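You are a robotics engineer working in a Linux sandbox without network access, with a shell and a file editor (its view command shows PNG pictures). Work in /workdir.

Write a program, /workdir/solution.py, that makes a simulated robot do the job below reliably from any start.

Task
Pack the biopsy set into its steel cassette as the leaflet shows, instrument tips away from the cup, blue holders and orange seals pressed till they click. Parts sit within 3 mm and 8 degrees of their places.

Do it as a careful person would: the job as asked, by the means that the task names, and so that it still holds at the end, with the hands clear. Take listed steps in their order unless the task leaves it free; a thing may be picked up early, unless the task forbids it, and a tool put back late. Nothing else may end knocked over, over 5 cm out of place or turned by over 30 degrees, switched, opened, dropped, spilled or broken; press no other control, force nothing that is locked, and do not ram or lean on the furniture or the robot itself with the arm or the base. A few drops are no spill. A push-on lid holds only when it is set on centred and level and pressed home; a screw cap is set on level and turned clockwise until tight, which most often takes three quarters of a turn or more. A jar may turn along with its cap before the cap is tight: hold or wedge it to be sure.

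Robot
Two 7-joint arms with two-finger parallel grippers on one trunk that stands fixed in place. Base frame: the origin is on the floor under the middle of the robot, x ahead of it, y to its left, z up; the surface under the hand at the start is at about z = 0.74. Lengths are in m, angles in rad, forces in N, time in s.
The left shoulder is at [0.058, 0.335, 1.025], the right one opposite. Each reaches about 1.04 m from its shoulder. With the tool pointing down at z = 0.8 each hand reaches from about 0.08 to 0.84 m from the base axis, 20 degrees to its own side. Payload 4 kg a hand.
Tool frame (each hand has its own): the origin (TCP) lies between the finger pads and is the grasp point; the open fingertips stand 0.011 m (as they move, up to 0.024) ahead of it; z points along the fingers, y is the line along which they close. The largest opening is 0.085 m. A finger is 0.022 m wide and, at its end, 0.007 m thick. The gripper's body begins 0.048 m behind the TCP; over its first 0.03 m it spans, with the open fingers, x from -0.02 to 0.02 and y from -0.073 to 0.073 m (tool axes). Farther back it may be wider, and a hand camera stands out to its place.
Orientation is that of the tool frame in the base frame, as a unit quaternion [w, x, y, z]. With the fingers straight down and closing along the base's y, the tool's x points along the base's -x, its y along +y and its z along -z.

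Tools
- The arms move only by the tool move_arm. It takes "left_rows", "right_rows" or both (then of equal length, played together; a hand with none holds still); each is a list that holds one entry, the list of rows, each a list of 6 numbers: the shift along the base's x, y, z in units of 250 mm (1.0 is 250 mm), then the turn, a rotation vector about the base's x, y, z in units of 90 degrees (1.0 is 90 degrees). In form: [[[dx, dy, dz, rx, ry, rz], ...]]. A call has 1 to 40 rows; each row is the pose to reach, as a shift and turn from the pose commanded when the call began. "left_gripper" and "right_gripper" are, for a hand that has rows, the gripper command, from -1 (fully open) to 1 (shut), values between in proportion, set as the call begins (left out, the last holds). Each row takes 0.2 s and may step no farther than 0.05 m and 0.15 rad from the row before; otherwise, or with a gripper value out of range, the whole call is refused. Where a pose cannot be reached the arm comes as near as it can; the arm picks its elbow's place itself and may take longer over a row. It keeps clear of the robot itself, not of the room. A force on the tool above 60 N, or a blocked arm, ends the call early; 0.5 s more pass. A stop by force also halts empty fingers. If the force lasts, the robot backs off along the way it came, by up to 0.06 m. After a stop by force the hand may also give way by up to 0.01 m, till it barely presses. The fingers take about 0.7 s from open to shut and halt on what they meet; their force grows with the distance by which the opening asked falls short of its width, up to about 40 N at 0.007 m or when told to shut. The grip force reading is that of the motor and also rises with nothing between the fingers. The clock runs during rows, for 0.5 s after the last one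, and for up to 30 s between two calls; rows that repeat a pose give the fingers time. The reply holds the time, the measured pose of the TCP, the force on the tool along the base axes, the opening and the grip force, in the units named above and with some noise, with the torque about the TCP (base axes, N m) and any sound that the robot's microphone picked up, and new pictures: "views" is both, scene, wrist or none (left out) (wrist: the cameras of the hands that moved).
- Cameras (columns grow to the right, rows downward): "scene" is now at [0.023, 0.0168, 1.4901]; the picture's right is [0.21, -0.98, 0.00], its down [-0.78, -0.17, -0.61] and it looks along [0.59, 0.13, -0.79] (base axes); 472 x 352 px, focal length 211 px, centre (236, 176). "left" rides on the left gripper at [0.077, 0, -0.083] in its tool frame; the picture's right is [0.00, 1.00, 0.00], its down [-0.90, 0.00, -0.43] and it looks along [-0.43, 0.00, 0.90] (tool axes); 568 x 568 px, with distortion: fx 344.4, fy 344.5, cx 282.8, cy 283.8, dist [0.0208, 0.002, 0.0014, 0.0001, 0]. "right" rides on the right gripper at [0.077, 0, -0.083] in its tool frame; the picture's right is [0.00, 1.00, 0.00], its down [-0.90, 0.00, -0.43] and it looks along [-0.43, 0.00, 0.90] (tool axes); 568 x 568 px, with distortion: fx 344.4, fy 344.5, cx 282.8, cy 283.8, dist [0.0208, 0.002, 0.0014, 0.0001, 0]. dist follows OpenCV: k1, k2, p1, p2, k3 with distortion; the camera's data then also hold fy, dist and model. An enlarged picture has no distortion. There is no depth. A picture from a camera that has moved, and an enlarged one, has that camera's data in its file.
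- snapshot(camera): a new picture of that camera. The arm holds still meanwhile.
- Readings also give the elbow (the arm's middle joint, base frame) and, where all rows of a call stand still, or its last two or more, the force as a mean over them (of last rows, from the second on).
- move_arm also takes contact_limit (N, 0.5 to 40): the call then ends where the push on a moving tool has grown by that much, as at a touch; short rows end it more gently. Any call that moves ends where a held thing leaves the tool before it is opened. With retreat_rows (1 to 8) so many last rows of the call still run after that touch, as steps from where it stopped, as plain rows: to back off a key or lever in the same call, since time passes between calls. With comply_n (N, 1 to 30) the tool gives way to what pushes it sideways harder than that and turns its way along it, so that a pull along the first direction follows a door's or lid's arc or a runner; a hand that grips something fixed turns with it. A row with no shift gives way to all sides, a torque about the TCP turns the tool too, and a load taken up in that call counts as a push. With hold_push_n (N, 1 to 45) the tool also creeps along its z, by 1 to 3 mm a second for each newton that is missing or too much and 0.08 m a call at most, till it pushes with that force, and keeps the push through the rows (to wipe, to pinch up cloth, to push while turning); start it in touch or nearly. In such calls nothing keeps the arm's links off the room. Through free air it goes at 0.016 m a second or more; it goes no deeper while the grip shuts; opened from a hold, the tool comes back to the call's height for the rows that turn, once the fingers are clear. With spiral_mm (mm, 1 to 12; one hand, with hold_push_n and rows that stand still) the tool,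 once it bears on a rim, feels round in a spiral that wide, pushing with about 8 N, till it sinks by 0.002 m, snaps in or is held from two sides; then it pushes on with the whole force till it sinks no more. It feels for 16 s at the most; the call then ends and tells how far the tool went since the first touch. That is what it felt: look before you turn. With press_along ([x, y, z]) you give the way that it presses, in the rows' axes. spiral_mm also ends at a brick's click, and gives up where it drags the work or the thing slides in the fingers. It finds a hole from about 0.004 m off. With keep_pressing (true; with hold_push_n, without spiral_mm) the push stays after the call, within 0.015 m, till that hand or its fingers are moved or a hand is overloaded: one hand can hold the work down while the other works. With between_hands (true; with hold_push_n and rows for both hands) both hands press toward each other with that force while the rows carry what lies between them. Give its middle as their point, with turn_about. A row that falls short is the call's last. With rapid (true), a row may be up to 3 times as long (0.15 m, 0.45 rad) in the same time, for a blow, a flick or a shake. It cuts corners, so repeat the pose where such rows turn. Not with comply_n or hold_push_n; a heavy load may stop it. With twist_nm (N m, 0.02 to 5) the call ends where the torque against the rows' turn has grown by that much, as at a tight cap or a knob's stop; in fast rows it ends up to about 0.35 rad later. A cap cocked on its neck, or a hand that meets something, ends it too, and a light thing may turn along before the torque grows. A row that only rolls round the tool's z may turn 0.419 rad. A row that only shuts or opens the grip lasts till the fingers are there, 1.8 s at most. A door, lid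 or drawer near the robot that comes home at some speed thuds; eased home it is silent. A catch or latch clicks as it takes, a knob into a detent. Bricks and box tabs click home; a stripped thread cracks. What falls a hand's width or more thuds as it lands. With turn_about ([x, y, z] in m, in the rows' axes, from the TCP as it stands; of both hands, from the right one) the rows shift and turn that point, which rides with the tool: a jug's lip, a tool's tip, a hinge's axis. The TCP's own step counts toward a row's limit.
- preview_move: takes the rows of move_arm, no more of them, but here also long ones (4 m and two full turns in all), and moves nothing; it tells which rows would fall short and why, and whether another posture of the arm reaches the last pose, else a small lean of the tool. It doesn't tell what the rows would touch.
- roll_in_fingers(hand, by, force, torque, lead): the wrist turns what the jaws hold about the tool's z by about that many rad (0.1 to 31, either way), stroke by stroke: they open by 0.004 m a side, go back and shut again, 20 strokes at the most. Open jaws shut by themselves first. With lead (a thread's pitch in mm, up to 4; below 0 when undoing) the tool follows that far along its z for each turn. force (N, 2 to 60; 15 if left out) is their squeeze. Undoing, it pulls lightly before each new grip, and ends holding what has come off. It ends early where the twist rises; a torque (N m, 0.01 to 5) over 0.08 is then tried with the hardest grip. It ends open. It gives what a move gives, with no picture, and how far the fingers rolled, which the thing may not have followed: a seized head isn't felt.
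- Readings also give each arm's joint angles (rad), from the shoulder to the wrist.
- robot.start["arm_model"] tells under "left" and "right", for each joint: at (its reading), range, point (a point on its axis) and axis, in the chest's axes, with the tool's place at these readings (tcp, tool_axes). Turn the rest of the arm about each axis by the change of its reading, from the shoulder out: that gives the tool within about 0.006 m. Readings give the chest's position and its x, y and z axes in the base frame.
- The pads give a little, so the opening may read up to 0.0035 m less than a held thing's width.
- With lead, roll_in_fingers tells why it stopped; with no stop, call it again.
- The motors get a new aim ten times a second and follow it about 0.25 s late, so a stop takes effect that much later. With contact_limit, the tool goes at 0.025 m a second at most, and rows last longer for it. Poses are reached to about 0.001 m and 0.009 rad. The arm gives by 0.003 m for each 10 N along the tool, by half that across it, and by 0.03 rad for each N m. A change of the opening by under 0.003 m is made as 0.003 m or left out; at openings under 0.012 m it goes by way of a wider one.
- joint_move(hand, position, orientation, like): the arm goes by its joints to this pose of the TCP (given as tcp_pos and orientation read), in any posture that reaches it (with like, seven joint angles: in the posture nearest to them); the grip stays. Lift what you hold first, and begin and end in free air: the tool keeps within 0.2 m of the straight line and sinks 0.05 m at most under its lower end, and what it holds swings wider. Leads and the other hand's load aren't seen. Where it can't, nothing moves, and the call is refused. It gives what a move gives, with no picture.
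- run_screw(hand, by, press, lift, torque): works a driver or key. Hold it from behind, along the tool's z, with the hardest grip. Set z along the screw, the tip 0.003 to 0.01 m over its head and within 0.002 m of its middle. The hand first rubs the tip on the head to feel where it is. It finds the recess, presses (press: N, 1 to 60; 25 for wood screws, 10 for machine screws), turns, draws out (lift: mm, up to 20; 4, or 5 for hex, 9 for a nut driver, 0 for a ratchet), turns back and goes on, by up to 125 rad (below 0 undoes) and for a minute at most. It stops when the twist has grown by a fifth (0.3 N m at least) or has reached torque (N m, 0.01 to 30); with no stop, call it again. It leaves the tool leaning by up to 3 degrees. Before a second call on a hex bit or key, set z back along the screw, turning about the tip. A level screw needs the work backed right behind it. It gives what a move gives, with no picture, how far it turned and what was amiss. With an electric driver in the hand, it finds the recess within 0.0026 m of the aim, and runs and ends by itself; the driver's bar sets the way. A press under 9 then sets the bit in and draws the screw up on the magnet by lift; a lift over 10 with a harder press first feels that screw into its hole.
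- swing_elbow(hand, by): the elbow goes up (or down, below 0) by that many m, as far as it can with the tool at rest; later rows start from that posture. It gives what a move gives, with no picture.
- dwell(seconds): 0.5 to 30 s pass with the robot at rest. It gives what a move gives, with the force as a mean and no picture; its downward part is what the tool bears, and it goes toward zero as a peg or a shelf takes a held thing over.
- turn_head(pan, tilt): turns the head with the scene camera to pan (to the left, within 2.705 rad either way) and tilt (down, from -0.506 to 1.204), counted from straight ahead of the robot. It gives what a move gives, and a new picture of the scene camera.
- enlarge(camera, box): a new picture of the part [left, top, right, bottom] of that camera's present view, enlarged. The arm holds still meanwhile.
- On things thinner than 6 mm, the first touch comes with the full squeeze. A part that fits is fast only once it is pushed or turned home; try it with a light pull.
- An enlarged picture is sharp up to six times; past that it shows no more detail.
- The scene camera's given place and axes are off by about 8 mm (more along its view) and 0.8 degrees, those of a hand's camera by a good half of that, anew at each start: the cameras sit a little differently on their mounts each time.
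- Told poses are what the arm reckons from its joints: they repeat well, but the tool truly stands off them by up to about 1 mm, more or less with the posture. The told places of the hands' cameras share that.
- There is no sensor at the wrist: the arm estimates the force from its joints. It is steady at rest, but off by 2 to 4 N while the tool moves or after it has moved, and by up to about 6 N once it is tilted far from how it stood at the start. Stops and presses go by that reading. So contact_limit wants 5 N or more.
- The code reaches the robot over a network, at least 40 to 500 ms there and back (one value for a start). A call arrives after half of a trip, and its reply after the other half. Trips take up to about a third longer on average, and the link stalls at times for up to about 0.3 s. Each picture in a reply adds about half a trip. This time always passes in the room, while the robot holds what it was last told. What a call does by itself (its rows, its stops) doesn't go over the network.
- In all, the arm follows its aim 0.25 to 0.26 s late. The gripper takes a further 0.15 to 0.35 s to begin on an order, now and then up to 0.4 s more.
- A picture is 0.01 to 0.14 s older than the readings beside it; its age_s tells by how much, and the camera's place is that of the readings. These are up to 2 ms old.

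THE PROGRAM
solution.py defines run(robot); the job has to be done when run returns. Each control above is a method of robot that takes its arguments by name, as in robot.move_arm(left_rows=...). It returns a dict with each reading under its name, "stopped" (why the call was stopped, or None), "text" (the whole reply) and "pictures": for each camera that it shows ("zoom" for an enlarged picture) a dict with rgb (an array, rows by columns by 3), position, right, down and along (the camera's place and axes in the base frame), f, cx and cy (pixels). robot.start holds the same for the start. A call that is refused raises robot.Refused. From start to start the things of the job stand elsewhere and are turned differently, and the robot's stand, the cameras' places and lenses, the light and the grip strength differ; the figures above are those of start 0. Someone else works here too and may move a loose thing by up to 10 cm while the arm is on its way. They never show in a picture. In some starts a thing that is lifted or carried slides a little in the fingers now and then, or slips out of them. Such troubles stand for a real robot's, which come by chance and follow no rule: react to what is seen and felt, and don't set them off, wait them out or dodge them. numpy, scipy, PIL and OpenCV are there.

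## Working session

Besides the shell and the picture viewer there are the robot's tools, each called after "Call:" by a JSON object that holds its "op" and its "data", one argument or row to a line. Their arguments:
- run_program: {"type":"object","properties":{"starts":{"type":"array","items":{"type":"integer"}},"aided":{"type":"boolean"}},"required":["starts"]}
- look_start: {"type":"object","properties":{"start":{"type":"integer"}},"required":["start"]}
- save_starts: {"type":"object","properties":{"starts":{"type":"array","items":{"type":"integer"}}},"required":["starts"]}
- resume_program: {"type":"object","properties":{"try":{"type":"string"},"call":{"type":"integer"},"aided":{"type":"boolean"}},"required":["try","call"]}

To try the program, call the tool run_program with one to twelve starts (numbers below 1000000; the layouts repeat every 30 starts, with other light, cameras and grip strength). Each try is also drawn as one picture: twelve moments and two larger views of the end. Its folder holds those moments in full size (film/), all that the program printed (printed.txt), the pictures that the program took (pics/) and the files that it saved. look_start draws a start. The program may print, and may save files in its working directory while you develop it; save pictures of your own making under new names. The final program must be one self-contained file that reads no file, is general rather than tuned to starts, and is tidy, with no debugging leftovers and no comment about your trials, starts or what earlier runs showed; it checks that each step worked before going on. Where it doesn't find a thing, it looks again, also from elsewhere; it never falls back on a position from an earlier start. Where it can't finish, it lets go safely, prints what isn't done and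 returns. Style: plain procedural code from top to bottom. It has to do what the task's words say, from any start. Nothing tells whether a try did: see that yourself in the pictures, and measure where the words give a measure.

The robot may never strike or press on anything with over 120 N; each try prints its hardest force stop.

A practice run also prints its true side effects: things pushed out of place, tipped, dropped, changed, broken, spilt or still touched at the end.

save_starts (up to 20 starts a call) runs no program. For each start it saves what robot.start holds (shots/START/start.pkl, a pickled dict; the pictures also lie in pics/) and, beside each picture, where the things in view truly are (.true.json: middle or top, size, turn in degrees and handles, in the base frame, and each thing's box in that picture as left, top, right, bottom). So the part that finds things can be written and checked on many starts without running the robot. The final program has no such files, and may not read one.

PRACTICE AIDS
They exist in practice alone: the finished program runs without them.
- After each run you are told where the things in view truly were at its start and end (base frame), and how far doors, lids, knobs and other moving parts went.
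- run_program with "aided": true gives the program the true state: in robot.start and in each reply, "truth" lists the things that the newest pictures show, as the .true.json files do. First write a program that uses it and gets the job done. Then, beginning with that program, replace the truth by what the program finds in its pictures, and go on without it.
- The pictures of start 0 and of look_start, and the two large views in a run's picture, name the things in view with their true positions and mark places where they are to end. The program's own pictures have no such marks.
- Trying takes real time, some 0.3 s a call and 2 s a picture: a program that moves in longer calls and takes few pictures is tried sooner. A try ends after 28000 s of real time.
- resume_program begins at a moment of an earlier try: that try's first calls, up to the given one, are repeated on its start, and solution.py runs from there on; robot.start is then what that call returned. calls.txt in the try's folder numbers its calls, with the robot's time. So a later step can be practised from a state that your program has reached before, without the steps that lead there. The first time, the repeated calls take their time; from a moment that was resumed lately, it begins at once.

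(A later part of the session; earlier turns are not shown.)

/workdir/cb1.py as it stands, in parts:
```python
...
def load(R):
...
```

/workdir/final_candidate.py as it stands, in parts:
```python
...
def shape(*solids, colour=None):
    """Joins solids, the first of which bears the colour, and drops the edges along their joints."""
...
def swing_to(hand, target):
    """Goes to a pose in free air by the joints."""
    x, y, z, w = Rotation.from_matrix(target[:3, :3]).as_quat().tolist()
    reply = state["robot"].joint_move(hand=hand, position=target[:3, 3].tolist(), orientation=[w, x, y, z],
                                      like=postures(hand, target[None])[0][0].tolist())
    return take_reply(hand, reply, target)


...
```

Call:
{"op": "run_program", "data": {
  "starts": [500,502,509,510,511,512,513,514,515,521,528,529]
}}

```text
start 500: the program ran to its end; ended at 1596 s after 850 calls; force stops 0; side effects: none; picture: runs/055_start500/film.png
truly, at the start (base frame, m): ball probe middle [0.568, 0.154, 0.765], turned 180.0 degrees; blunt obturator middle [0.568, 0.222, 0.765], turned 180.0 degrees; tissue tamper middle [0.568, 0.12, 0.765], turned 180.0 degrees; depth gauge middle [0.567, 0.189, 0.765], turned -180.0 degrees; white guide bush middle [0.778, -0.358, 0.746], turned 3.0 degrees; black guide bush middle [0.779, -0.297, 0.762], turned 174.0 degrees; pink guide bush middle [0.614, -0.417, 0.754], turned -177.0 degrees; small steel cup middle [0.697, -0.23, 0.762], turned -15.0 degrees; steam indicator vial middle [0.877, -0.29, 0.756], turned -110.0 degrees; cassette lid middle [0.552, -0.05, 0.766], turned -90.0 degrees; notched silicone bar middle [0.508, 0.331, 0.746], turned 36.0 degrees; notched silicone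 bar middle [0.586, 0.333, 0.746], turned 2.0 degrees; silicone guide block middle [0.704, -0.338, 0.755], turned 157.0 degrees; tamper seal middle [0.598, -0.299, 0.756], turned -68.0 degrees; tamper seal middle [0.503, -0.3, 0.756], turned -33.0 degrees; biopsy set board middle [0.635, -0.05, 0.755], turned -90.0 degrees
truly, at the end (base frame, m): ball probe middle [0.671, -0.005, 0.769], turned -90.0 degrees; blunt obturator middle [0.702, -0.007, 0.769], turned -90.0 degrees; tissue tamper middle [0.73, -0.006, 0.769], turned -90.0 degrees; depth gauge middle [0.761, -0.006, 0.769], turned -90.0 degrees; white guide bush middle [0.667, -0.135, 0.771], turned -159.0 degrees; black guide bush middle [0.693, -0.135, 0.771], turned 177.0 degrees; pink guide bush middle [0.718, -0.135, 0.771], turned -143.0 degrees; small steel cup middle [0.759, -0.123, 0.766], turned -15.0 degrees; steam indicator vial middle [0.696, -0.099, 0.768], turned -125.0 degrees; cassette lid middle [0.717, -0.049, 0.798], turned -90.0 degrees; notched silicone bar middle [0.716, -0.055, 0.764], turned 90.0 degrees; notched silicone bar middle [0.716, 0.029, 0.764], turned 90.0 degrees; silicone guide block middle [0.692, -0.135, 0.76], turned 90.0 degrees; tamper seal middle [0.716, -0.179, 0.8], turned 38.0 degrees
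Mishap with the white bush: the fingers missed it
Mishap with the white bush: the fingers missed it
Mishap with the lid: it has slid in the fingers
The set is packed and sealed.

start 502: the program ran to its end; ended at 1345 s after 817 calls; force stops 0; side effects: none; picture: runs/055_start502/film.png
truly, at the start (base frame, m): ball probe middle [0.518, 0.204, 0.765], turned 180.0 degrees; blunt obturator middle [0.518, 0.272, 0.765], turned 180.0 degrees; tissue tamper middle [0.518, 0.17, 0.765], turned 180.0 degrees; depth gauge middle [0.517, 0.239, 0.765], turned -180.0 degrees; white guide bush middle [0.61, -0.225, 0.762], turned -90.0 degrees; black guide bush middle [0.664, -0.31, 0.746], turned 174.0 degrees; pink guide bush middle [0.46, -0.248, 0.762], turned 138.0 degrees; small steel cup middle [0.578, -0.334, 0.754], turned 102.0 degrees; steam indicator vial middle [0.386, -0.054, 0.756], turned 54.0 degrees; cassette lid middle [0.502, 0.0, 0.766], turned -90.0 degrees; notched silicone bar middle [0.716, 0.231, 0.754], turned -47.0 degrees; notched silicone bar middle [0.546, 0.37, 0.746], turned -41.0 degrees; silicone guide block middle [0.671, -0.236, 0.755], turned -95.0 degrees; tamper seal middle [0.424, -0.249, 0.756], turned 138.0 degrees; tamper seal middle [0.518, -0.381, 0.748], turned -151.0 degrees; biopsy set board middle [0.585, 0.0, 0.755], turned -90.0 degrees
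truly, at the end (base frame, m): ball probe middle [0.621, 0.044, 0.769], turned -90.0 degrees; blunt obturator middle [0.651, 0.045, 0.769], turned -90.0 degrees; tissue tamper middle [0.682, 0.044, 0.769], turned -90.0 degrees; depth gauge middle [0.711, 0.045, 0.769], turned -90.0 degrees; white guide bush middle [0.618, -0.085, 0.771], turned -113.0 degrees; black guide bush middle [0.642, -0.086, 0.771], turned -83.0 degrees; pink guide bush middle [0.667, -0.085, 0.771], turned -143.0 degrees; small steel cup middle [0.709, -0.073, 0.766], turned 178.0 degrees; steam indicator vial middle [0.646, -0.049, 0.768], turned 20.0 degrees; cassette lid middle [0.666, 0.001, 0.798], turned -90.0 degrees; notched silicone bar middle [0.666, -0.005, 0.764], turned 90.0 degrees; notched silicone bar middle [0.666, 0.079, 0.764], turned 90.0 degrees; silicone guide block middle [0.642, -0.085, 0.76], turned -90.0 degrees; tamper seal middle [0.666, -0.129, 0.8], turned -164.0 degrees
Mishap with the bar: it has slid in the fingers
The set is packed and sealed.

start 509: the program ran to its end; ended at 1319 s after 729 calls; force stops 0; side effects: none; picture: runs/055_start509/film.png
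truly, at the start (base frame, m): ball probe middle [0.568, 0.154, 0.765], turned 180.0 degrees; blunt obturator middle [0.568, 0.222, 0.765], turned 180.0 degrees; tissue tamper middle [0.568, 0.12, 0.765], turned 180.0 degrees; depth gauge middle [0.567, 0.189, 0.765], turned -180.0 degrees; white guide bush middle [0.66, -0.275, 0.762], turned -90.0 degrees; black guide bush middle [0.721, -0.355, 0.746], turned -13.0 degrees; pink guide bush middle [0.433, -0.355, 0.754], turned -69.0 degrees; small steel cup middle [0.903, -0.294, 0.754], turned -101.0 degrees; steam indicator vial middle [0.584, -0.441, 0.756], turned -125.0 degrees; cassette lid middle [0.552, -0.05, 0.766], turned -90.0 degrees; notched silicone bar middle [0.842, 0.256, 0.746], turned 177.0 degrees; notched silicone bar middle [0.703, 0.288, 0.746], turned -63.0 degrees; silicone guide block middle [0.745, -0.305, 0.755], turned -90.0 degrees; tamper seal middle [0.755, -0.417, 0.748], turned 149.0 degrees; biopsy set board middle [0.635, -0.05, 0.755], turned -90.0 degrees; instrument cassette middle [0.715, -0.05, 0.775], turned -90.0 degrees
truly, at the end (base frame, m): ball probe middle [0.669, -0.006, 0.769], turned -90.0 degrees; blunt obturator middle [0.699, -0.006, 0.769], turned -90.0 degrees; tissue tamper middle [0.729, -0.006, 0.769], turned -90.0 degrees; depth gauge middle [0.76, -0.006, 0.769], turned -90.0 degrees; white guide bush middle [0.666, -0.136, 0.771], turned -91.0 degrees; black guide bush middle [0.691, -0.135, 0.771], turned 26.0 degrees; pink guide bush middle [0.716, -0.136, 0.771], turned 40.0 degrees; small steel cup middle [0.757, -0.123, 0.766], turned -150.0 degrees; steam indicator vial middle [0.695, -0.1, 0.768], turned -48.0 degrees; cassette lid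 middle [0.714, -0.05, 0.798], turned -90.0 degrees; notched silicone bar middle [0.715, -0.056, 0.764], turned 90.0 degrees; notched silicone bar middle [0.715, 0.028, 0.764], turned -90.0 degrees; silicone guide block middle [0.69, -0.136, 0.76], turned -90.0 degrees; tamper seal middle [0.714, -0.18, 0.8], turned -66.0 degrees
The set is packed and sealed.

start 510: the program ran to its end; ended at 1244 s after 695 calls; force stops 0; side effects: none; picture: runs/055_start510/film.png
truly, at the start (base frame, m): ball probe middle [0.568, 0.304, 0.765], turned 180.0 degrees; blunt obturator middle [0.568, 0.372, 0.765], turned 180.0 degrees; tissue tamper middle [0.568, 0.27, 0.765], turned 180.0 degrees; depth gauge middle [0.567, 0.339, 0.765], turned -180.0 degrees; white guide bush middle [0.698, -0.125, 0.762], turned -74.0 degrees; black guide bush middle [0.688, -0.179, 0.762], turned -104.0 degrees; pink guide bush middle [0.44, -0.068, 0.754], turned -98.0 degrees; small steel cup middle [0.536, -0.139, 0.762], turned -21.0 degrees; steam indicator vial middle [0.555, -0.226, 0.756], turned 132.0 degrees; cassette lid middle [0.552, 0.1, 0.766], turned -90.0 degrees; notched silicone bar middle [0.585, 0.497, 0.746], turned -177.0 degrees; notched silicone bar middle [0.703, 0.387, 0.754], turned -51.0 degrees; silicone guide block middle [0.772, -0.184, 0.755], turned -132.0 degrees; tamper seal middle [0.477, -0.087, 0.756], turned 2.0 degrees; tamper seal middle [0.618, -0.276, 0.748], turned 166.0 degrees; biopsy set board middle [0.635, 0.1, 0.755], turned -90.0 degrees
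truly, at the end (base frame, m): ball probe middle [0.671, 0.143, 0.769], turned -90.0 degrees; blunt obturator middle [0.7, 0.144, 0.769], turned -90.0 degrees; tissue tamper middle [0.731, 0.144, 0.769], turned -90.0 degrees; depth gauge middle [0.76, 0.144, 0.769], turned -90.0 degrees; white guide bush middle [0.666, 0.015, 0.771], turned -89.0 degrees; black guide bush middle [0.691, 0.015, 0.771], turned -83.0 degrees; pink guide bush middle [0.716, 0.014, 0.771], turned -19.0 degrees; small steel cup middle [0.757, 0.026, 0.766], turned 7.0 degrees; steam indicator vial middle [0.695, 0.05, 0.768], turned 147.0 degrees; cassette lid middle [0.715, 0.101, 0.798], turned -90.0 degrees; notched silicone bar middle [0.715, 0.178, 0.764], turned 90.0 degrees; notched silicone bar middle [0.715, 0.094, 0.764], turned 90.0 degrees; silicone guide block middle [0.691, 0.014, 0.76], turned -90.0 degrees; tamper seal middle [0.715, -0.03, 0.8], turned -103.0 degrees
The set is packed and sealed.

start 511: the program ran to its end; ended at 1360 s after 766 calls; force stops 0; side effects: none; picture: runs/055_start511/film.png
truly, at the start (base frame, m): ball probe middle [0.518, 0.204, 0.765], turned 180.0 degrees; blunt obturator middle [0.518, 0.272, 0.765], turned 180.0 degrees; tissue tamper middle [0.518, 0.17, 0.765], turned 180.0 degrees; depth gauge middle [0.517, 0.239, 0.765], turned -180.0 degrees; white guide bush middle [0.637, -0.269, 0.762], turned -70.0 degrees; black guide bush middle [0.698, -0.305, 0.746], turned 3.0 degrees; pink guide bush middle [0.388, 0.012, 0.754], turned 171.0 degrees; small steel cup middle [0.645, -0.189, 0.762], turned -73.0 degrees; steam indicator vial middle [0.469, -0.241, 0.764], turned 176.0 degrees;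 cassette lid middle [0.502, 0.0, 0.766], turned -90.0 degrees; notched silicone bar middle [0.407, 0.241, 0.752], turned 180.0 degrees; notched silicone bar middle [0.689, 0.246, 0.754], turned 140.0 degrees; silicone guide block middle [0.695, -0.255, 0.755], turned -90.0 degrees; tamper seal middle [0.834, -0.301, 0.748], turned -116.0 degrees; tamper seal middle [0.531, -0.271, 0.756], turned -179.0 degrees; biopsy set board middle [0.585, 0.0, 0.755], turned -90.0 degrees
truly, at the end (base frame, m): ball probe middle [0.62, 0.044, 0.769], turned -90.0 degrees; blunt obturator middle [0.65, 0.043, 0.769], turned -90.0 degrees; tissue tamper middle [0.68, 0.043, 0.769], turned -90.0 degrees; depth gauge middle [0.711, 0.044, 0.769], turned -90.0 degrees; white guide bush middle [0.616, -0.086, 0.771], turned -73.0 degrees; black guide bush middle [0.641, -0.086, 0.771], turned 168.0 degrees; pink guide bush middle [0.666, -0.086, 0.771], turned 86.0 degrees; small steel cup middle [0.707, -0.074, 0.766], turned -42.0 degrees; steam indicator vial middle [0.645, -0.05, 0.768], turned -157.0 degrees; cassette lid middle [0.665, 0.0, 0.798], turned -90.0 degrees; notched silicone bar middle [0.665, -0.006, 0.764], turned 90.0 degrees; notched silicone bar middle [0.665, 0.078, 0.764], turned 90.0 degrees; silicone guide block middle [0.641, -0.086, 0.76], turned -90.0 degrees; tamper seal middle [0.664, -0.13, 0.8], turned -68.0 degrees
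Mishap with the bar: it has slid in the fingers
The set is packed and sealed.

start 512: the program ran to its end; ended at 1427 s after 803 calls; force stops 0; side effects: none; picture: runs/055_start512/film.png
truly, at the start (base frame, m): ball probe middle [0.518, 0.254, 0.765], turned 180.0 degrees; blunt obturator middle [0.518, 0.322, 0.765], turned 180.0 degrees; tissue tamper middle [0.518, 0.22, 0.765], turned 180.0 degrees; depth gauge middle [0.517, 0.289, 0.765], turned -180.0 degrees; white guide bush middle [0.61, -0.175, 0.762], turned -90.0 degrees; black guide bush middle [0.571, -0.251, 0.754], turned -171.0 degrees; pink guide bush middle [0.492, -0.274, 0.754], turned -139.0 degrees; small steel cup middle [0.835, -0.27, 0.754], turned 22.0 degrees; steam indicator vial middle [0.753, -0.218, 0.764], turned 77.0 degrees; cassette lid middle [0.502, 0.05, 0.766], turned -90.0 degrees; notched silicone bar middle [0.629, 0.365, 0.752], turned 90.0 degrees; notched silicone bar middle [0.495, 0.462, 0.746], turned -69.0 degrees; silicone guide block middle [0.695, -0.205, 0.755], turned -90.0 degrees; tamper seal middle [0.399, -0.072, 0.748], turned -176.0 degrees; tamper seal middle [0.465, -0.33, 0.748], turned 138.0 degrees; biopsy set board middle [0.585, 0.05, 0.755], turned -90.0 degrees
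truly, at the end (base frame, m): ball probe middle [0.621, 0.094, 0.769], turned -90.0 degrees; blunt obturator middle [0.65, 0.093, 0.769], turned -91.0 degrees; tissue tamper middle [0.68, 0.093, 0.769], turned -90.0 degrees; depth gauge middle [0.71, 0.093, 0.769], turned -90.0 degrees; white guide bush middle [0.616, -0.035, 0.772], turned -113.0 degrees; black guide bush middle [0.64, -0.035, 0.771], turned 171.0 degrees; pink guide bush middle [0.665, -0.035, 0.771], turned -52.0 degrees; small steel cup middle [0.707, -0.024, 0.766], turned 20.0 degrees; steam indicator vial middle [0.645, 0.001, 0.768], turned 106.0 degrees; cassette lid middle [0.665, 0.05, 0.798], turned -90.0 degrees; notched silicone bar middle [0.666, 0.128, 0.764], turned -90.0 degrees; notched silicone bar middle [0.665, 0.044, 0.764], turned 90.0 degrees; silicone guide block middle [0.64, -0.036, 0.76], turned -90.0 degrees; tamper seal middle [0.664, -0.08, 0.8], turned -174.0 degrees
Mishap with the bar: it is no longer there
Mishap with the purple gauge: it slipped out of the fingers
Mishap with the seal: it slipped out of the fingers
The set is packed and sealed.

start 513: the program ran to its end; ended at 1248 s after 727 calls; force stops 0; side effects: none; picture: runs/055_start513/film.png
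truly, at the start (base frame, m): ball probe middle [0.518, 0.204, 0.765], turned 180.0 degrees; blunt obturator middle [0.518, 0.272, 0.765], turned 180.0 degrees; tissue tamper middle [0.518, 0.17, 0.765], turned 180.0 degrees; depth gauge middle [0.517, 0.239, 0.765], turned -180.0 degrees; white guide bush middle [0.655, -0.22, 0.762], turned -35.0 degrees; black guide bush middle [0.69, -0.297, 0.754], turned 59.0 degrees; pink guide bush middle [0.404, -0.171, 0.754], turned -131.0 degrees; small steel cup middle [0.723, -0.177, 0.762], turned 75.0 degrees; steam indicator vial middle [0.4, -0.026, 0.756], turned -43.0 degrees; cassette lid middle [0.502, 0.0, 0.766], turned -90.0 degrees; notched silicone bar middle [0.389, 0.154, 0.746], turned -8.0 degrees; notched silicone bar middle [0.657, 0.301, 0.753], turned 90.0 degrees; silicone guide block middle [0.695, -0.255, 0.755], turned -90.0 degrees; tamper seal middle [0.545, -0.33, 0.748], turned 43.0 degrees; tamper seal middle [0.565, -0.379, 0.748], turned 127.0 degrees; biopsy set board middle [0.585, 0.0, 0.755], turned -90.0 degrees
truly, at the end (base frame, m): ball probe middle [0.621, 0.044, 0.769], turned -90.0 degrees; blunt obturator middle [0.651, 0.044, 0.769], turned -90.0 degrees; tissue tamper middle [0.68, 0.044, 0.769], turned -90.0 degrees; depth gauge middle [0.711, 0.044, 0.769], turned -90.0 degrees; white guide bush middle [0.618, -0.085, 0.771], turned -52.0 degrees; black guide bush middle [0.643, -0.085, 0.771], turned 81.0 degrees; pink guide bush middle [0.668, -0.085, 0.771], turned 128.0 degrees; small steel cup middle [0.708, -0.072, 0.766], turned 75.0 degrees; steam indicator vial middle [0.646, -0.05, 0.768], turned 44.0 degrees; cassette lid middle [0.666, 0.002, 0.798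], turned -90.0 degrees; notched silicone bar middle [0.666, -0.005, 0.764], turned 90.0 degrees; notched silicone bar middle [0.666, 0.079, 0.764], turned 90.0 degrees; silicone guide block middle [0.642, -0.085, 0.76], turned -90.0 degrees; tamper seal middle [0.666, -0.129, 0.8], turned 107.0 degrees
Mishap with the bar: it is no longer there
The set is packed and sealed.

start 514: the program ran to its end; ended at 1235 s after 716 calls; force stops 0; side effects: none; picture: runs/055_start514/film.png
truly, at the start (base frame, m): ball probe middle [0.568, 0.254, 0.765], turned 180.0 degrees; blunt obturator middle [0.568, 0.322, 0.765], turned 180.0 degrees; tissue tamper middle [0.568, 0.22, 0.765], turned 180.0 degrees; depth gauge middle [0.567, 0.289, 0.765], turned -180.0 degrees; white guide bush middle [0.66, -0.175, 0.762], turned -90.0 degrees; black guide bush middle [0.675, -0.231, 0.762], turned 171.0 degrees; pink guide bush middle [0.566, -0.312, 0.754], turned -18.0 degrees; small steel cup middle [0.862, -0.29, 0.754], turned 47.0 degrees; steam indicator vial middle [0.448, 0.056, 0.756], turned 50.0 degrees; cassette lid middle [0.552, 0.05, 0.766], turned -90.0 degrees; notched silicone bar middle [0.572, 0.425, 0.746], turned -6.0 degrees; notched silicone bar middle [0.784, 0.424, 0.746], turned -34.0 degrees; silicone guide block middle [0.745, -0.205, 0.755], turned -90.0 degrees; tamper seal middle [0.438, 0.175, 0.748], turned -148.0 degrees; tamper seal middle [0.434, -0.144, 0.748], turned -118.0 degrees; biopsy set board middle [0.635, 0.05, 0.755], turned -90.0 degrees
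truly, at the end (base frame, m): ball probe middle [0.671, 0.094, 0.769], turned -90.0 degrees; blunt obturator middle [0.701, 0.094, 0.769], turned -90.0 degrees; tissue tamper middle [0.73, 0.094, 0.769], turned -90.0 degrees; depth gauge middle [0.761, 0.095, 0.769], turned -90.0 degrees; white guide bush middle [0.667, -0.035, 0.771], turned -113.0 degrees; black guide bush middle [0.692, -0.035, 0.771], turned 172.0 degrees; pink guide bush middle [0.716, -0.035, 0.771], turned 13.0 degrees; small steel cup middle [0.758, -0.023, 0.766], turned 46.0 degrees; steam indicator vial middle [0.695, 0.001, 0.768], turned 35.0 degrees; cassette lid middle [0.715, 0.051, 0.798], turned -90.0 degrees; notched silicone bar middle [0.716, 0.129, 0.764], turned 90.0 degrees; notched silicone bar middle [0.716, 0.045, 0.764], turned 90.0 degrees; silicone guide block middle [0.691, -0.035, 0.76], turned -90.0 degrees; tamper seal middle [0.716, 0.181, 0.8], turned 105.0 degrees; tamper seal middle [0.715, -0.079, 0.8], turned -26.0 degrees
Mishap with the bar: it slipped out of the fingers
The set is packed and sealed.

start 515: the program ran to its end; ended at 1530 s after 825 calls; force stops 0; side effects: none; picture: runs/055_start515/film.png
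truly, at the start (base frame, m): ball probe middle [0.568, 0.154, 0.765], turned 180.0 degrees; blunt obturator middle [0.568, 0.222, 0.765], turned 180.0 degrees; tissue tamper middle [0.568, 0.12, 0.765], turned 180.0 degrees; depth gauge middle [0.567, 0.189, 0.765], turned -180.0 degrees; white guide bush middle [0.69, -0.337, 0.762], turned -84.0 degrees; black guide bush middle [0.66, -0.315, 0.762], turned -90.0 degrees; pink guide bush middle [0.669, -0.397, 0.754], turned 132.0 degrees; small steel cup middle [0.555, -0.423, 0.754], turned -179.0 degrees; steam indicator vial middle [0.451, -0.183, 0.756], turned -163.0 degrees; cassette lid middle [0.552, -0.05, 0.766], turned -90.0 degrees; notched silicone bar middle [0.628, 0.343, 0.746], turned -17.0 degrees; notched silicone bar middle [0.833, 0.28, 0.746], turned 102.0 degrees; silicone guide block middle [0.745, -0.305, 0.755], turned -90.0 degrees; tamper seal middle [0.692, -0.438, 0.748], turned -162.0 degrees; tamper seal middle [0.473, -0.357, 0.748], turned 148.0 degrees; biopsy set board middle [0.635, -0.05, 0.755], turned -90.0 degrees
truly, at the end (base frame, m): ball probe middle [0.671, -0.007, 0.769], turned -91.0 degrees; blunt obturator middle [0.7, -0.007, 0.769], turned -90.0 degrees; tissue tamper middle [0.73, -0.007, 0.769], turned -90.0 degrees; depth gauge middle [0.761, -0.007, 0.769], turned -90.0 degrees; white guide bush middle [0.666, -0.136, 0.771], turned -74.0 degrees; black guide bush middle [0.691, -0.136, 0.771], turned -75.0 degrees; pink guide bush middle [0.715, -0.136, 0.771], turned 128.0 degrees; small steel cup middle [0.757, -0.124, 0.766], turned 151.0 degrees; steam indicator vial middle [0.695, -0.1, 0.768], turned -147.0 degrees; cassette lid middle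 [0.715, -0.05, 0.798], turned -90.0 degrees; notched silicone bar middle [0.715, -0.056, 0.764], turned -90.0 degrees; notched silicone bar middle [0.715, 0.028, 0.764], turned -90.0 degrees; silicone guide block middle [0.691, -0.136, 0.76], turned -90.0 degrees; tamper seal middle [0.715, -0.18, 0.8], turned -104.0 degrees
Mishap with the block: it slipped out of the fingers
Mishap with the bar: it has slid in the fingers
Mishap with the bar: it slipped out of the fingers
Mishap with the yellow obturator: the fingers missed it
The set is packed and sealed.

start 521: the program ran to its end; ended at 1609 s after 848 calls; force stops 0; side effects: none; picture: runs/055_start521/film.png
truly, at the start (base frame, m): ball probe middle [0.518, 0.204, 0.765], turned 180.0 degrees; blunt obturator middle [0.518, 0.272, 0.765], turned 180.0 degrees; tissue tamper middle [0.518, 0.17, 0.765], turned 180.0 degrees; depth gauge middle [0.517, 0.239, 0.765], turned -180.0 degrees; white guide bush middle [0.699, -0.296, 0.754], turned -116.0 degrees; black guide bush middle [0.655, -0.307, 0.746], turned -13.0 degrees; pink guide bush middle [0.705, -0.171, 0.762], turned -41.0 degrees; small steel cup middle [0.581, -0.271, 0.762], turned -2.0 degrees; steam indicator vial middle [0.48, -0.323, 0.756], turned 107.0 degrees; cassette lid middle [0.502, 0.0, 0.766], turned -90.0 degrees; notched silicone bar middle [0.576, 0.394, 0.746], turned 118.0 degrees; notched silicone bar middle [0.393, 0.131, 0.746], turned -2.0 degrees; silicone guide block middle [0.695, -0.255, 0.755], turned -90.0 degrees; tamper seal middle [0.663, -0.33, 0.748], turned 91.0 degrees; tamper seal middle [0.792, -0.224, 0.748], turned -4.0 degrees; biopsy set board middle [0.585, 0.0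, 0.755], turned -90.0 degrees
truly, at the end (base frame, m): ball probe middle [0.62, 0.045, 0.769], turned -90.0 degrees; blunt obturator middle [0.65, 0.045, 0.769], turned -90.0 degrees; tissue tamper middle [0.68, 0.045, 0.769], turned -90.0 degrees; depth gauge middle [0.71, 0.044, 0.769], turned -91.0 degrees; white guide bush middle [0.616, -0.085, 0.771], turned -113.0 degrees; black guide bush middle [0.64, -0.085, 0.771], turned -128.0 degrees; pink guide bush middle [0.666, -0.085, 0.771], turned -54.0 degrees; small steel cup middle [0.707, -0.073, 0.766], turned -47.0 degrees; cassette lid middle [0.665, 0.0, 0.798], turned -90.0 degrees; notched silicone bar middle [0.665, -0.005, 0.764], turned 90.0 degrees; notched silicone bar middle [0.665, 0.079, 0.764], turned 90.0 degrees; silicone guide block middle [0.641, -0.085, 0.76], turned -90.0 degrees; tamper seal middle [0.664, -0.129, 0.8], turned 121.0 degrees
Mishap with the black bush: the fingers missed it
The set is packed and sealed.

start 528: the program ran to its end; ended at 1276 s after 788 calls; force stops 0; side effects: none; picture: runs/055_start528/film.png
truly, at the start (base frame, m): ball probe middle [0.618, 0.254, 0.765], turned 180.0 degrees; blunt obturator middle [0.618, 0.322, 0.765], turned 180.0 degrees; tissue tamper middle [0.618, 0.22, 0.765], turned 180.0 degrees; depth gauge middle [0.617, 0.289, 0.765], turned -180.0 degrees; white guide bush middle [0.749, -0.173, 0.762], turned 79.0 degrees; black guide bush middle [0.715, -0.249, 0.754], turned -70.0 degrees; pink guide bush middle [0.499, -0.223, 0.746], turned -103.0 degrees; small steel cup middle [0.503, -0.163, 0.759], turned 72.0 degrees; steam indicator vial middle [0.59, -0.193, 0.764], turned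 -145.0 degrees; cassette lid middle [0.602, 0.05, 0.766], turned -90.0 degrees; notched silicone bar middle [0.79, 0.367, 0.751], turned 90.0 degrees; notched silicone bar middle [0.651, 0.447, 0.746], turned 163.0 degrees; silicone guide block middle [0.782, -0.216, 0.755], turned 2.0 degrees; tamper seal middle [0.786, -0.308, 0.748], turned -119.0 degrees; tamper seal middle [0.498, 0.066, 0.748], turned 84.0 degrees; biopsy set board middle [0.685, 0.05, 0.755], turned -90.0 degrees
truly, at the end (base frame, m): ball probe middle [0.72, 0.093, 0.769], turned -90.0 degrees; blunt obturator middle [0.749, 0.094, 0.769], turned -90.0 degrees; tissue tamper middle [0.78, 0.093, 0.769], turned -90.0 degrees; depth gauge middle [0.809, 0.094, 0.769], turned -90.0 degrees; white guide bush middle [0.716, -0.036, 0.771], turned 67.0 degrees; black guide bush middle [0.741, -0.036, 0.771], turned -116.0 degrees; pink guide bush middle [0.766, -0.036, 0.772], turned 23.0 degrees; small steel cup middle [0.807, -0.023, 0.766], turned -62.0 degrees; steam indicator vial middle [0.745, 0.0, 0.768], turned -132.0 degrees; cassette lid middle [0.765, 0.05, 0.798], turned -90.0 degrees; notched silicone bar middle [0.765, 0.044, 0.764], turned 90.0 degrees; notched silicone bar middle [0.765, 0.128, 0.764], turned 90.0 degrees; silicone guide block middle [0.741, -0.036, 0.76], turned -90.0 degrees; tamper seal middle [0.765, -0.08, 0.8], turned -67.0 degrees; tamper seal middle [0.765, 0.18, 0.8], turned 64.0 degrees
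The set is packed and sealed.

start 529: the program ran to its end; ended at 1245 s after 720 calls; force stops 0; side effects: none; picture: runs/055_start529/film.png
truly, at the start (base frame, m): ball probe middle [0.518, 0.204, 0.765], turned 180.0 degrees; blunt obturator middle [0.518, 0.272, 0.765], turned 180.0 degrees; tissue tamper middle [0.518, 0.17, 0.765], turned 180.0 degrees; depth gauge middle [0.517, 0.239, 0.765], turned -180.0 degrees; white guide bush middle [0.61, -0.225, 0.762], turned -90.0 degrees; black guide bush middle [0.61, -0.265, 0.762], turned -90.0 degrees; small steel cup middle [0.735, -0.341, 0.754], turned -18.0 degrees; steam indicator vial middle [0.386, 0.084, 0.756], turned 76.0 degrees; cassette lid middle [0.502, 0.0, 0.766], turned -90.0 degrees; notched silicone bar middle [0.765, 0.263, 0.753], turned 0.0 degrees; notched silicone bar middle [0.547, 0.362, 0.746], turned 58.0 degrees; silicone guide block middle [0.678, -0.227, 0.755], turned 126.0 degrees; tamper seal middle [0.423, -0.321, 0.748], turned -82.0 degrees; tamper seal middle [0.645, -0.334, 0.748], turned 141.0 degrees; biopsy set board middle [0.585, 0.0, 0.755], turned -90.0 degrees; instrument cassette middle [0.665, 0.0, 0.775], turned -90.0 degrees
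truly, at the end (base frame, m): ball probe middle [0.62, 0.044, 0.769], turned -90.0 degrees; blunt obturator middle [0.651, 0.043, 0.769], turned -90.0 degrees; tissue tamper middle [0.68, 0.044, 0.769], turned -90.0 degrees; depth gauge middle [0.71, 0.043, 0.769], turned -90.0 degrees; white guide bush middle [0.615, -0.085, 0.771], turned -113.0 degrees; pink guide bush middle [0.665, -0.086, 0.771], turned 127.0 degrees; small steel cup middle [0.707, -0.075, 0.766], turned -3.0 degrees; steam indicator vial middle [0.645, -0.049, 0.768], turned 46.0 degrees; cassette lid middle [0.664, 0.0, 0.798], turned -90.0 degrees; notched silicone bar middle [0.666, 0.078, 0.764], turned -91.0 degrees; notched silicone bar middle [0.665, -0.006, 0.764], turned 90.0 degrees; silicone guide block middle [0.64, -0.086, 0.76], turned 89.0 degrees; tamper seal middle [0.664, -0.13, 0.8], turned -51.0 degrees
Mishap with the purple gauge: it slipped out of the fingers
The set is packed and sealed.
```

```bash
cd /workdir && ls runs/055_start521 runs/055_start521/film; ls runs/055_start521/pics | tail -5; ls runs/055_start521/pics | wc -l; cat mont.py; tail -30 runs/055_start521/calls.txt | cut -c1-200
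```

```text
runs/055_start521:
calls.txt
film
film.png
pics
printed.txt
solution.py

runs/055_start521/film:
00_0s.png
01_43s.png
02_93s.png
03_131s.png
04_259s.png
05_356s.png
06_562s.png
07_784s.png
08_977s.png
09_1142s.png
10_1407s.png
11_1609s.png
872_zoom.png
892_zoom.json
892_zoom.png
895_zoom.json
895_zoom.png
316
import sys,cv2,numpy as np
out=sys.argv[1]; cols=int(sys.argv[2]); sz=int(sys.argv[3])
ims=[]
for f in sys.argv[4:]:
    a=cv2.imread(f); s=sz/max(a.shape[:2]); a=cv2.resize(a,None,fx=s,fy=s,interpolation=cv2.INTER_AREA if s<1 else cv2.INTER_CUBIC)
    b=np.zeros((sz,sz,3),np.uint8); b[:a.shape[0],:a.shape[1]]=a[:sz,:sz]
    cv2.putText(b,f.split('/')[-1][:-4],(3,14),0,0.45,(0,255,255),1); ims.append(b)
while len(ims)%cols: ims.append(np.zeros((sz,sz,3),np.uint8))
cv2.imwrite(out,np.vstack([np.hstack(ims[i:i+cols]) for i in range(0,len(ims),cols)]))
819 1561.8 s move_arm
820 1563.1 s move_arm
821 1564.4 s move_arm
822 1565.7 s move_arm
823 1567.1 s move_arm
824 1568.4 s move_arm
825 1569.8 s move_arm
826 1571.3 s move_arm
827 1572.8 s move_arm
828 1574.7 s move_arm
829 1576.5 s move_arm
830 1578.0 s dwell
831 1578.2 s enlarge
832 1580.3 s move_arm
833 1581.8 s dwell
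834 1582.0 s enlarge
835 1584.6 s move_arm
836 1585.9 s move_arm
837 1587.3 s move_arm
838 1588.7 s move_arm
839 1590.1 s move_arm
840 1592.5 s move_arm
841 1593.8 s move_arm
842 1595.2 s move_arm
843 1596.5 s move_arm
844 1597.9 s move_arm
845 1599.3 s move_arm
846 1601.6 s move_arm
847 1604.1 s move_arm
848 1608.7 s move_arm
```

View /workdir/runs/055_start521/film.png

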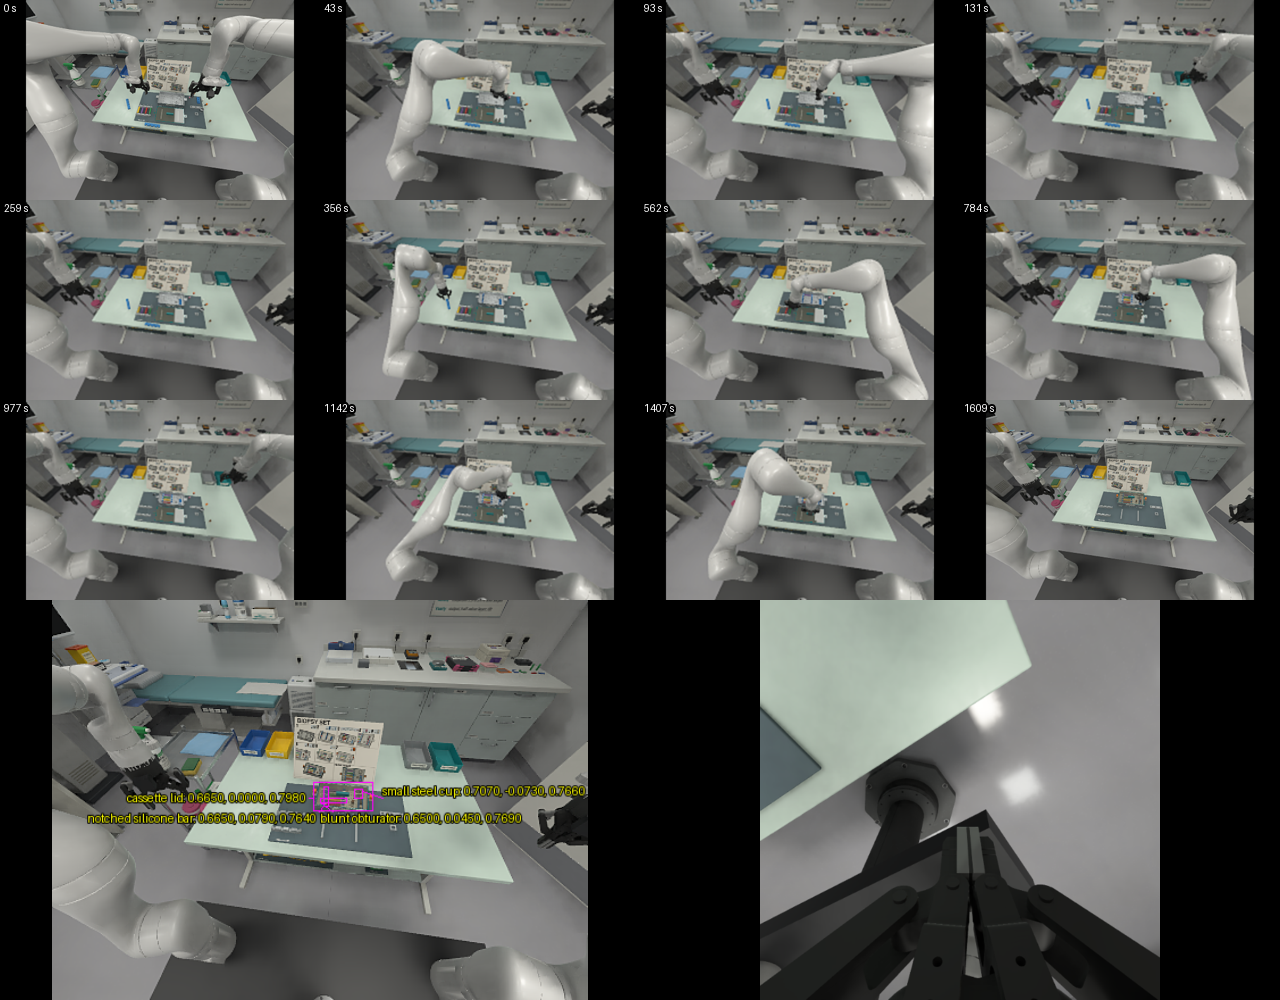

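```bash
cd /workdir && cat runs/055_start521/pics/895_zoom.json; echo; cat > endv.py <<'EOF'
import sys,glob,json,numpy as np,cv2
run=sys.argv[1]; mode=sys.argv[2]
CAS={}
for a in sys.argv[3:]:
    s,x,y=a.split(':'); CAS[int(s)]=np.array([float(x),float(y),0.752])
ims=[]
for s,c in CAS.items():
    fs=sorted(glob.glob(f'runs/{run}_start{s}/pics/*_zoom.json'),key=lambda f:int(f.split('/')[-1].split('_')[0]))
    cand=[]
    for f in fs:
        j=json.load(open(f)); R=np.array([j['right'],j['down'],j['along']]); p=np.array(j['position'])
        def pr(q):
            l=R@(q-p); return np.array([j['cx'],j['cy']])+j['f']*l[:2]/l[2]
        im=cv2.imread(f[:-4]+'png'); n=im.shape[0]
        if mode=='open':
            m=pr(c); e=[pr(c+[dx,dy,0]) for dx in(-.06,.06) for dy in(-.1,.1)]
            if np.abs(m-n/2).max()<40 and all((0<q).all() and (q<n).all() for q in e) and np.linalg.norm(e[0]-e[3])>0.7*n: cand.append((f,im))
        else:
            q=pr(c+[0,0.13,0.047])
            if (20<q).all() and (q<n-20).all():
                r=int(0.03*j['f']/np.linalg.norm(c-p)); 
                M=np.array([[1,0,r-q[0]],[0,1,r-q[1]]]); cand.append((f,cv2.warpAffine(im,M,(2*r,2*r))))
    f,im=cand[-1]
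    sz=400 if mode=='open' else 250
    im=cv2.resize(im,(sz,sz),interpolation=cv2.INTER_AREA); cv2.putText(im,f"{s} {f.split('/')[-1][:3]}/{fs[-1].split('/')[-1][:3]}",(3,14),0,0.5,(0,255,255),1); ims.append(im)
while len(ims)%4: ims.append(0*ims[0])
cv2.imwrite('m.png',np.vstack([np.hstack(ims[i:i+4]) for i in range(0,len(ims),4)]))
EOF
python3 endv.py 055 open 500:.716:-.05 502:.666:0 509:.715:-.05 510:.715:.1 511:.665:0 512:.665:.05 513:.666:0 514:.715:.05 515:.715:-.05 521:.665:0 528:.765:.05 529:.665:0
```

```text
{"position": [0.5921, -0.0807, 1.021], "right": [0.4283, -0.9037, 0.0001], "down": [-0.8954, -0.4244, 0.1346], "along": [-0.1216, -0.0578, -0.9909], "f": 883.8, "cx": -32.9, "cy": 593.1, "age_s": 0.045}
```

View /workdir/m.png

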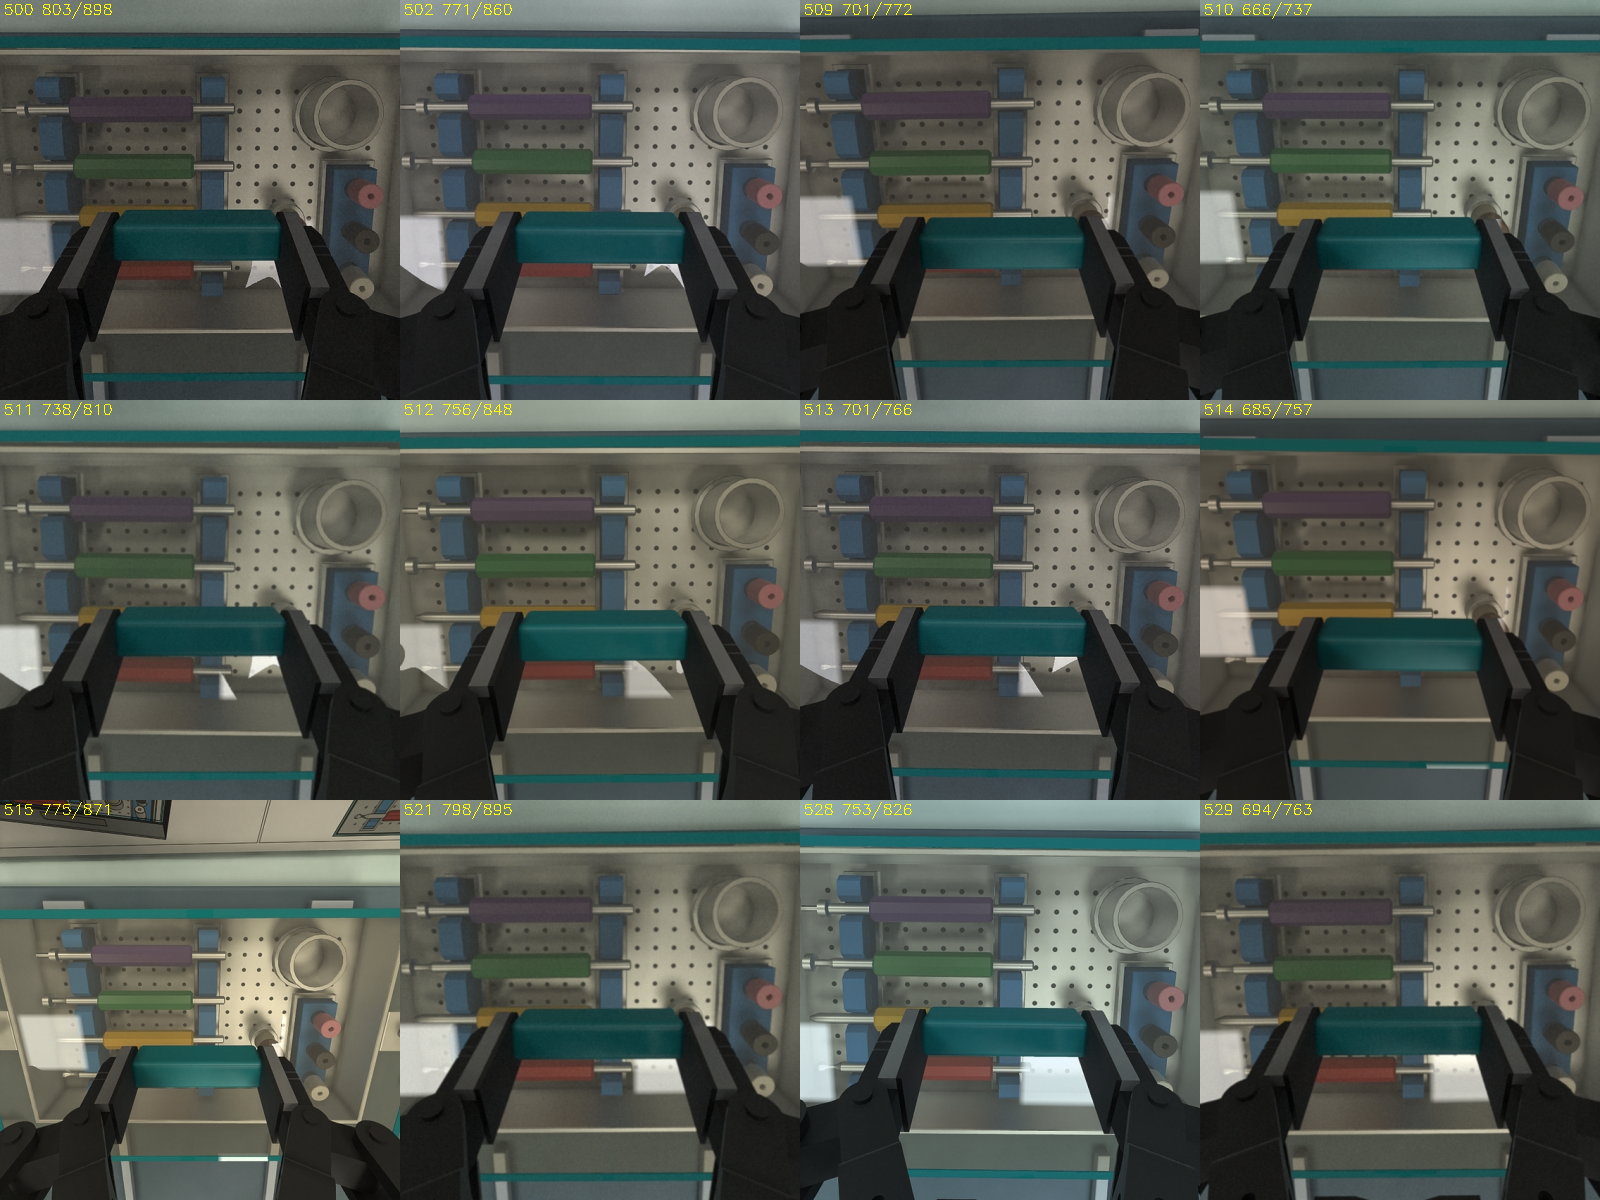

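```bash
cd /workdir && python3 endv.py 055 seal 500:.716:-.05 502:.666:0 509:.715:-.05 510:.715:.1 511:.665:0 512:.665:.05 513:.666:0 514:.715:.05 515:.715:-.05 521:.665:0 528:.765:.05 529:.665:0 && cp m.png m1.png; ls runs/055_start521/pics/*.png | awk -F/ '{split($4,a,"_"); if (a[1]>755 && a[1]<830) print}' | head -12 | xargs python3 mont.py m2.png 4 300; python3 - <<'EOF'
import cv2,glob,numpy as np
ims=[]
for d in sorted(glob.glob('/workdir/runs/055_start*')):
    f=sorted(glob.glob(d+'/film/*.png'))[-1]; a=cv2.imread(f); print(a.shape,end=' ')
EOF
sed -n '/^def insert/,/^def review_packed/p' solution.py
```

```text
(400, 640, 3) (400, 640, 3) (400, 640, 3) (400, 640, 3) (400, 640, 3) (400, 640, 3) (400, 640, 3) (400, 640, 3) (400, 640, 3) (400, 640, 3) (400, 640, 3) (400, 640, 3) def insert(hand, seat_in_cassette):
    """Puts the held part into its seat, presses it in if it is a push fit, and lets go."""
    held = state["held"][hand]
    name, heard = held["name"], state["clicks"]
    depth, lowest, allowance = np.multiply(ENTRY[KIND[name]], MM)
    travel(hand, shift(z=depth + 0.012) @ state["cassette"] @ seat_in_cassette @ inverse(held["pose"]))
    sight_held(hand)
    sight_cassette(photo(hand, (state["cassette"] @ seat_in_cassette)[:3, 3], 0.1))
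    tool, unloaded = state["cassette"] @ seat_in_cassette @ inverse(held["pose"]), force(hand)
    spot = feel_for_seat(hand, tool, depth, lowest, allowance)
    if name in PUSH_FITS and state["clicks"] == heard:
        press(hand, np.r_[tool_pose(hand)[:2, 3], tool[2, 3] - 4 * MM * (name in CLICKING)], unloaded, 26)
    if name in BUSHES + INSTRUMENTS:
        line_up(hand, placed_at(tool, [*spot, tool_pose(hand)[2, 3]]))
    else:
        back_off(hand, 0.5 * MM)
    let_go(hand, way_in(tool))


def in_place(part, goal, limits):
    """Whether a part is seen well enough and near enough to its goal; the cup's empty ring looks much like it."""
    off = (middle_of(part["name"], part["pose"]) - middle_of(part["name"], goal)) / MM
    errors = length(off[:2]), off[2], angle_between(part["pose"][:3, 2], goal[:3, 2])
    return part["quality"] > FAIR_FIT + 0.07 * (part["name"] == "cup") and np.less(errors, limits).all()


def view_cassette(hand, spot, half):
    views = look_twice(hand, state["cassette"], spot, (half, half))
    align_with_cassette(views)
    return views


def fit_seated(views, name, goal):
    """Fits a part in its seat, where it may stand proud and, as a push fit, askew."""
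    covers = screens() + [thing for thing in packed_things() if thing[0] != name]
    leans = [UPRIGHT] + [turn(axis, 7) for axis in (X, Y, -X, -Y) if name in PUSH_FITS]
    fits = [refine_closely(views, name, shift(z=rise * MM) @ goal @ lean, [3] * 6, screens=covers)
            for rise in (0, 4, 8) for lean in leans]
    pose, quality = max(fits, key=lambda fit: fit[1] - 0.02 * (fit[0] - goal)[2, 3] / MM)
    quality *= min(1, 0.65 + max(colour_match(view, name, pose) for view in views))
    return {"name": name, "pose": tip_as_seen(views, name, pose), "quality": quality}


def make_sure(hand, name, seat_in_cassette):
    """Looks at a part that went in without a click; a push fit is pressed from above till it is home and straight."""
    home = name not in PUSH_FITS
    for hardest in (48, 52, 55, None):
        spot = middle_of(name, state["cassette"] @ seat_in_cassette)
        views = view_cassette(hand, spot, max(0.07, 0.6 * SHAPES[name]["size"]))
        goal = state["cassette"] @ seat_in_cassette
        part = fit_seated(views, name, goal)
        if home and in_place(part, goal, SEATED):
            return
        if not hardest and name in BUSHES and in_place(part, goal, PASSABLE):
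            return
        if not (hardest and name in PUSH_FITS and in_place(part, goal, STARTED)):
            break
        home = press_on_top(hand, part, goal, hardest)
        if home and name in CLICKING:
            return
    state["loose"].append({**part, "quality": 1})
    raise Trouble("it is not in its place")


def follow(stops, name, part, seat_in_cassette):
    """Carries a plan out as far as the first place where the part is let go; tells whether that is its seat."""
    for i, (action, hand, number, pose) in enumerate(stops):
        if action in ("pick", "pinch"):
            pick(hand, part, pose, number)
        elif action == "meeting":
            hand_over(hand, pose, *stops[i + 1][2:])
        elif action == "place":
            set_down(hand, pose)
            return False
        elif action == "seat":
            heard = state["clicks"]
            insert(hand, inverse(state["cassette"]) @ pose)
            if name not in CLICKING or state["clicks"] <= heard:
                make_sure(hand, name, seat_in_cassette)
            return True


def make_room(part):
    """Takes a loose part that lies hard by this one to a free place; tells whether there was one."""
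    outline_points = cKDTree(apply(part["pose"], SHAPES[part["name"]]["edges"][:, 0]))
    nearness = [(outline_points.query(apply(loose["pose"], SHAPES[loose["name"]]["edges"][:, 0]))[0].min(), i)
                for i, loose in enumerate(state["loose"]) if loose is not part]
    neighbour = nearness and min(nearness)[0] < 0.025 and examine(state["loose"][min(nearness)[1]])
    stops = neighbour and plan(neighbour["name"], None, neighbour)
    if stops:
        follow(stops, neighbour["name"], neighbour, None)
    return bool(stops)


def pack(name, seat_in_cassette):
    """Does one step of the leaflet. After a mishap it sets the part down, finds it again and starts afresh.

    A bush that sticks in its hole is only pressed again: a pull would lift the cassette.
    """
    state["doubts"], mishap, regrip = [], "it was only moved about", False
    for attempt in range(12):
        holder, part = next(iter(state["held"]), None), None
        carried = state["held"][holder]["name"] if holder else name
        regrip = holder and (carried != name or not regrip)
        try:
            part = None if holder else locate(name)
            goal = state["cassette"] @ seat_in_cassette
            if part and name not in CLICKING and in_place(part, goal, STARTED if name in BUSHES else SEATED):
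                forget(part)
                if name in BUSHES:
                    make_sure(nearer_hand(goal[:3, 3]), name, seat_in_cassette)
                return
            stops = plan(carried, None if regrip else goal, part, holder)
            hard_to_take = part and (not stops or (stops[0][0] == "pinch" and attempt % 3 < 2))
            if hard_to_take and (draw_in(part) or make_room(part)):
                continue
            if not stops:
                raise Trouble("no grip reaches it")
            if follow(stops, name, part, seat_in_cassette):
                return
        except (Trouble, state["robot"].Refused) as trouble:
            mishap = trouble
            print("Mishap with the %s: %s" % (name, trouble))
            if any(part is loose for loose in state["loose"]) and part["quality"] < GOOD_FIT:
                refute(part)
    raise Trouble("%s: %s" % (name, mishap))


def review_packed():
```

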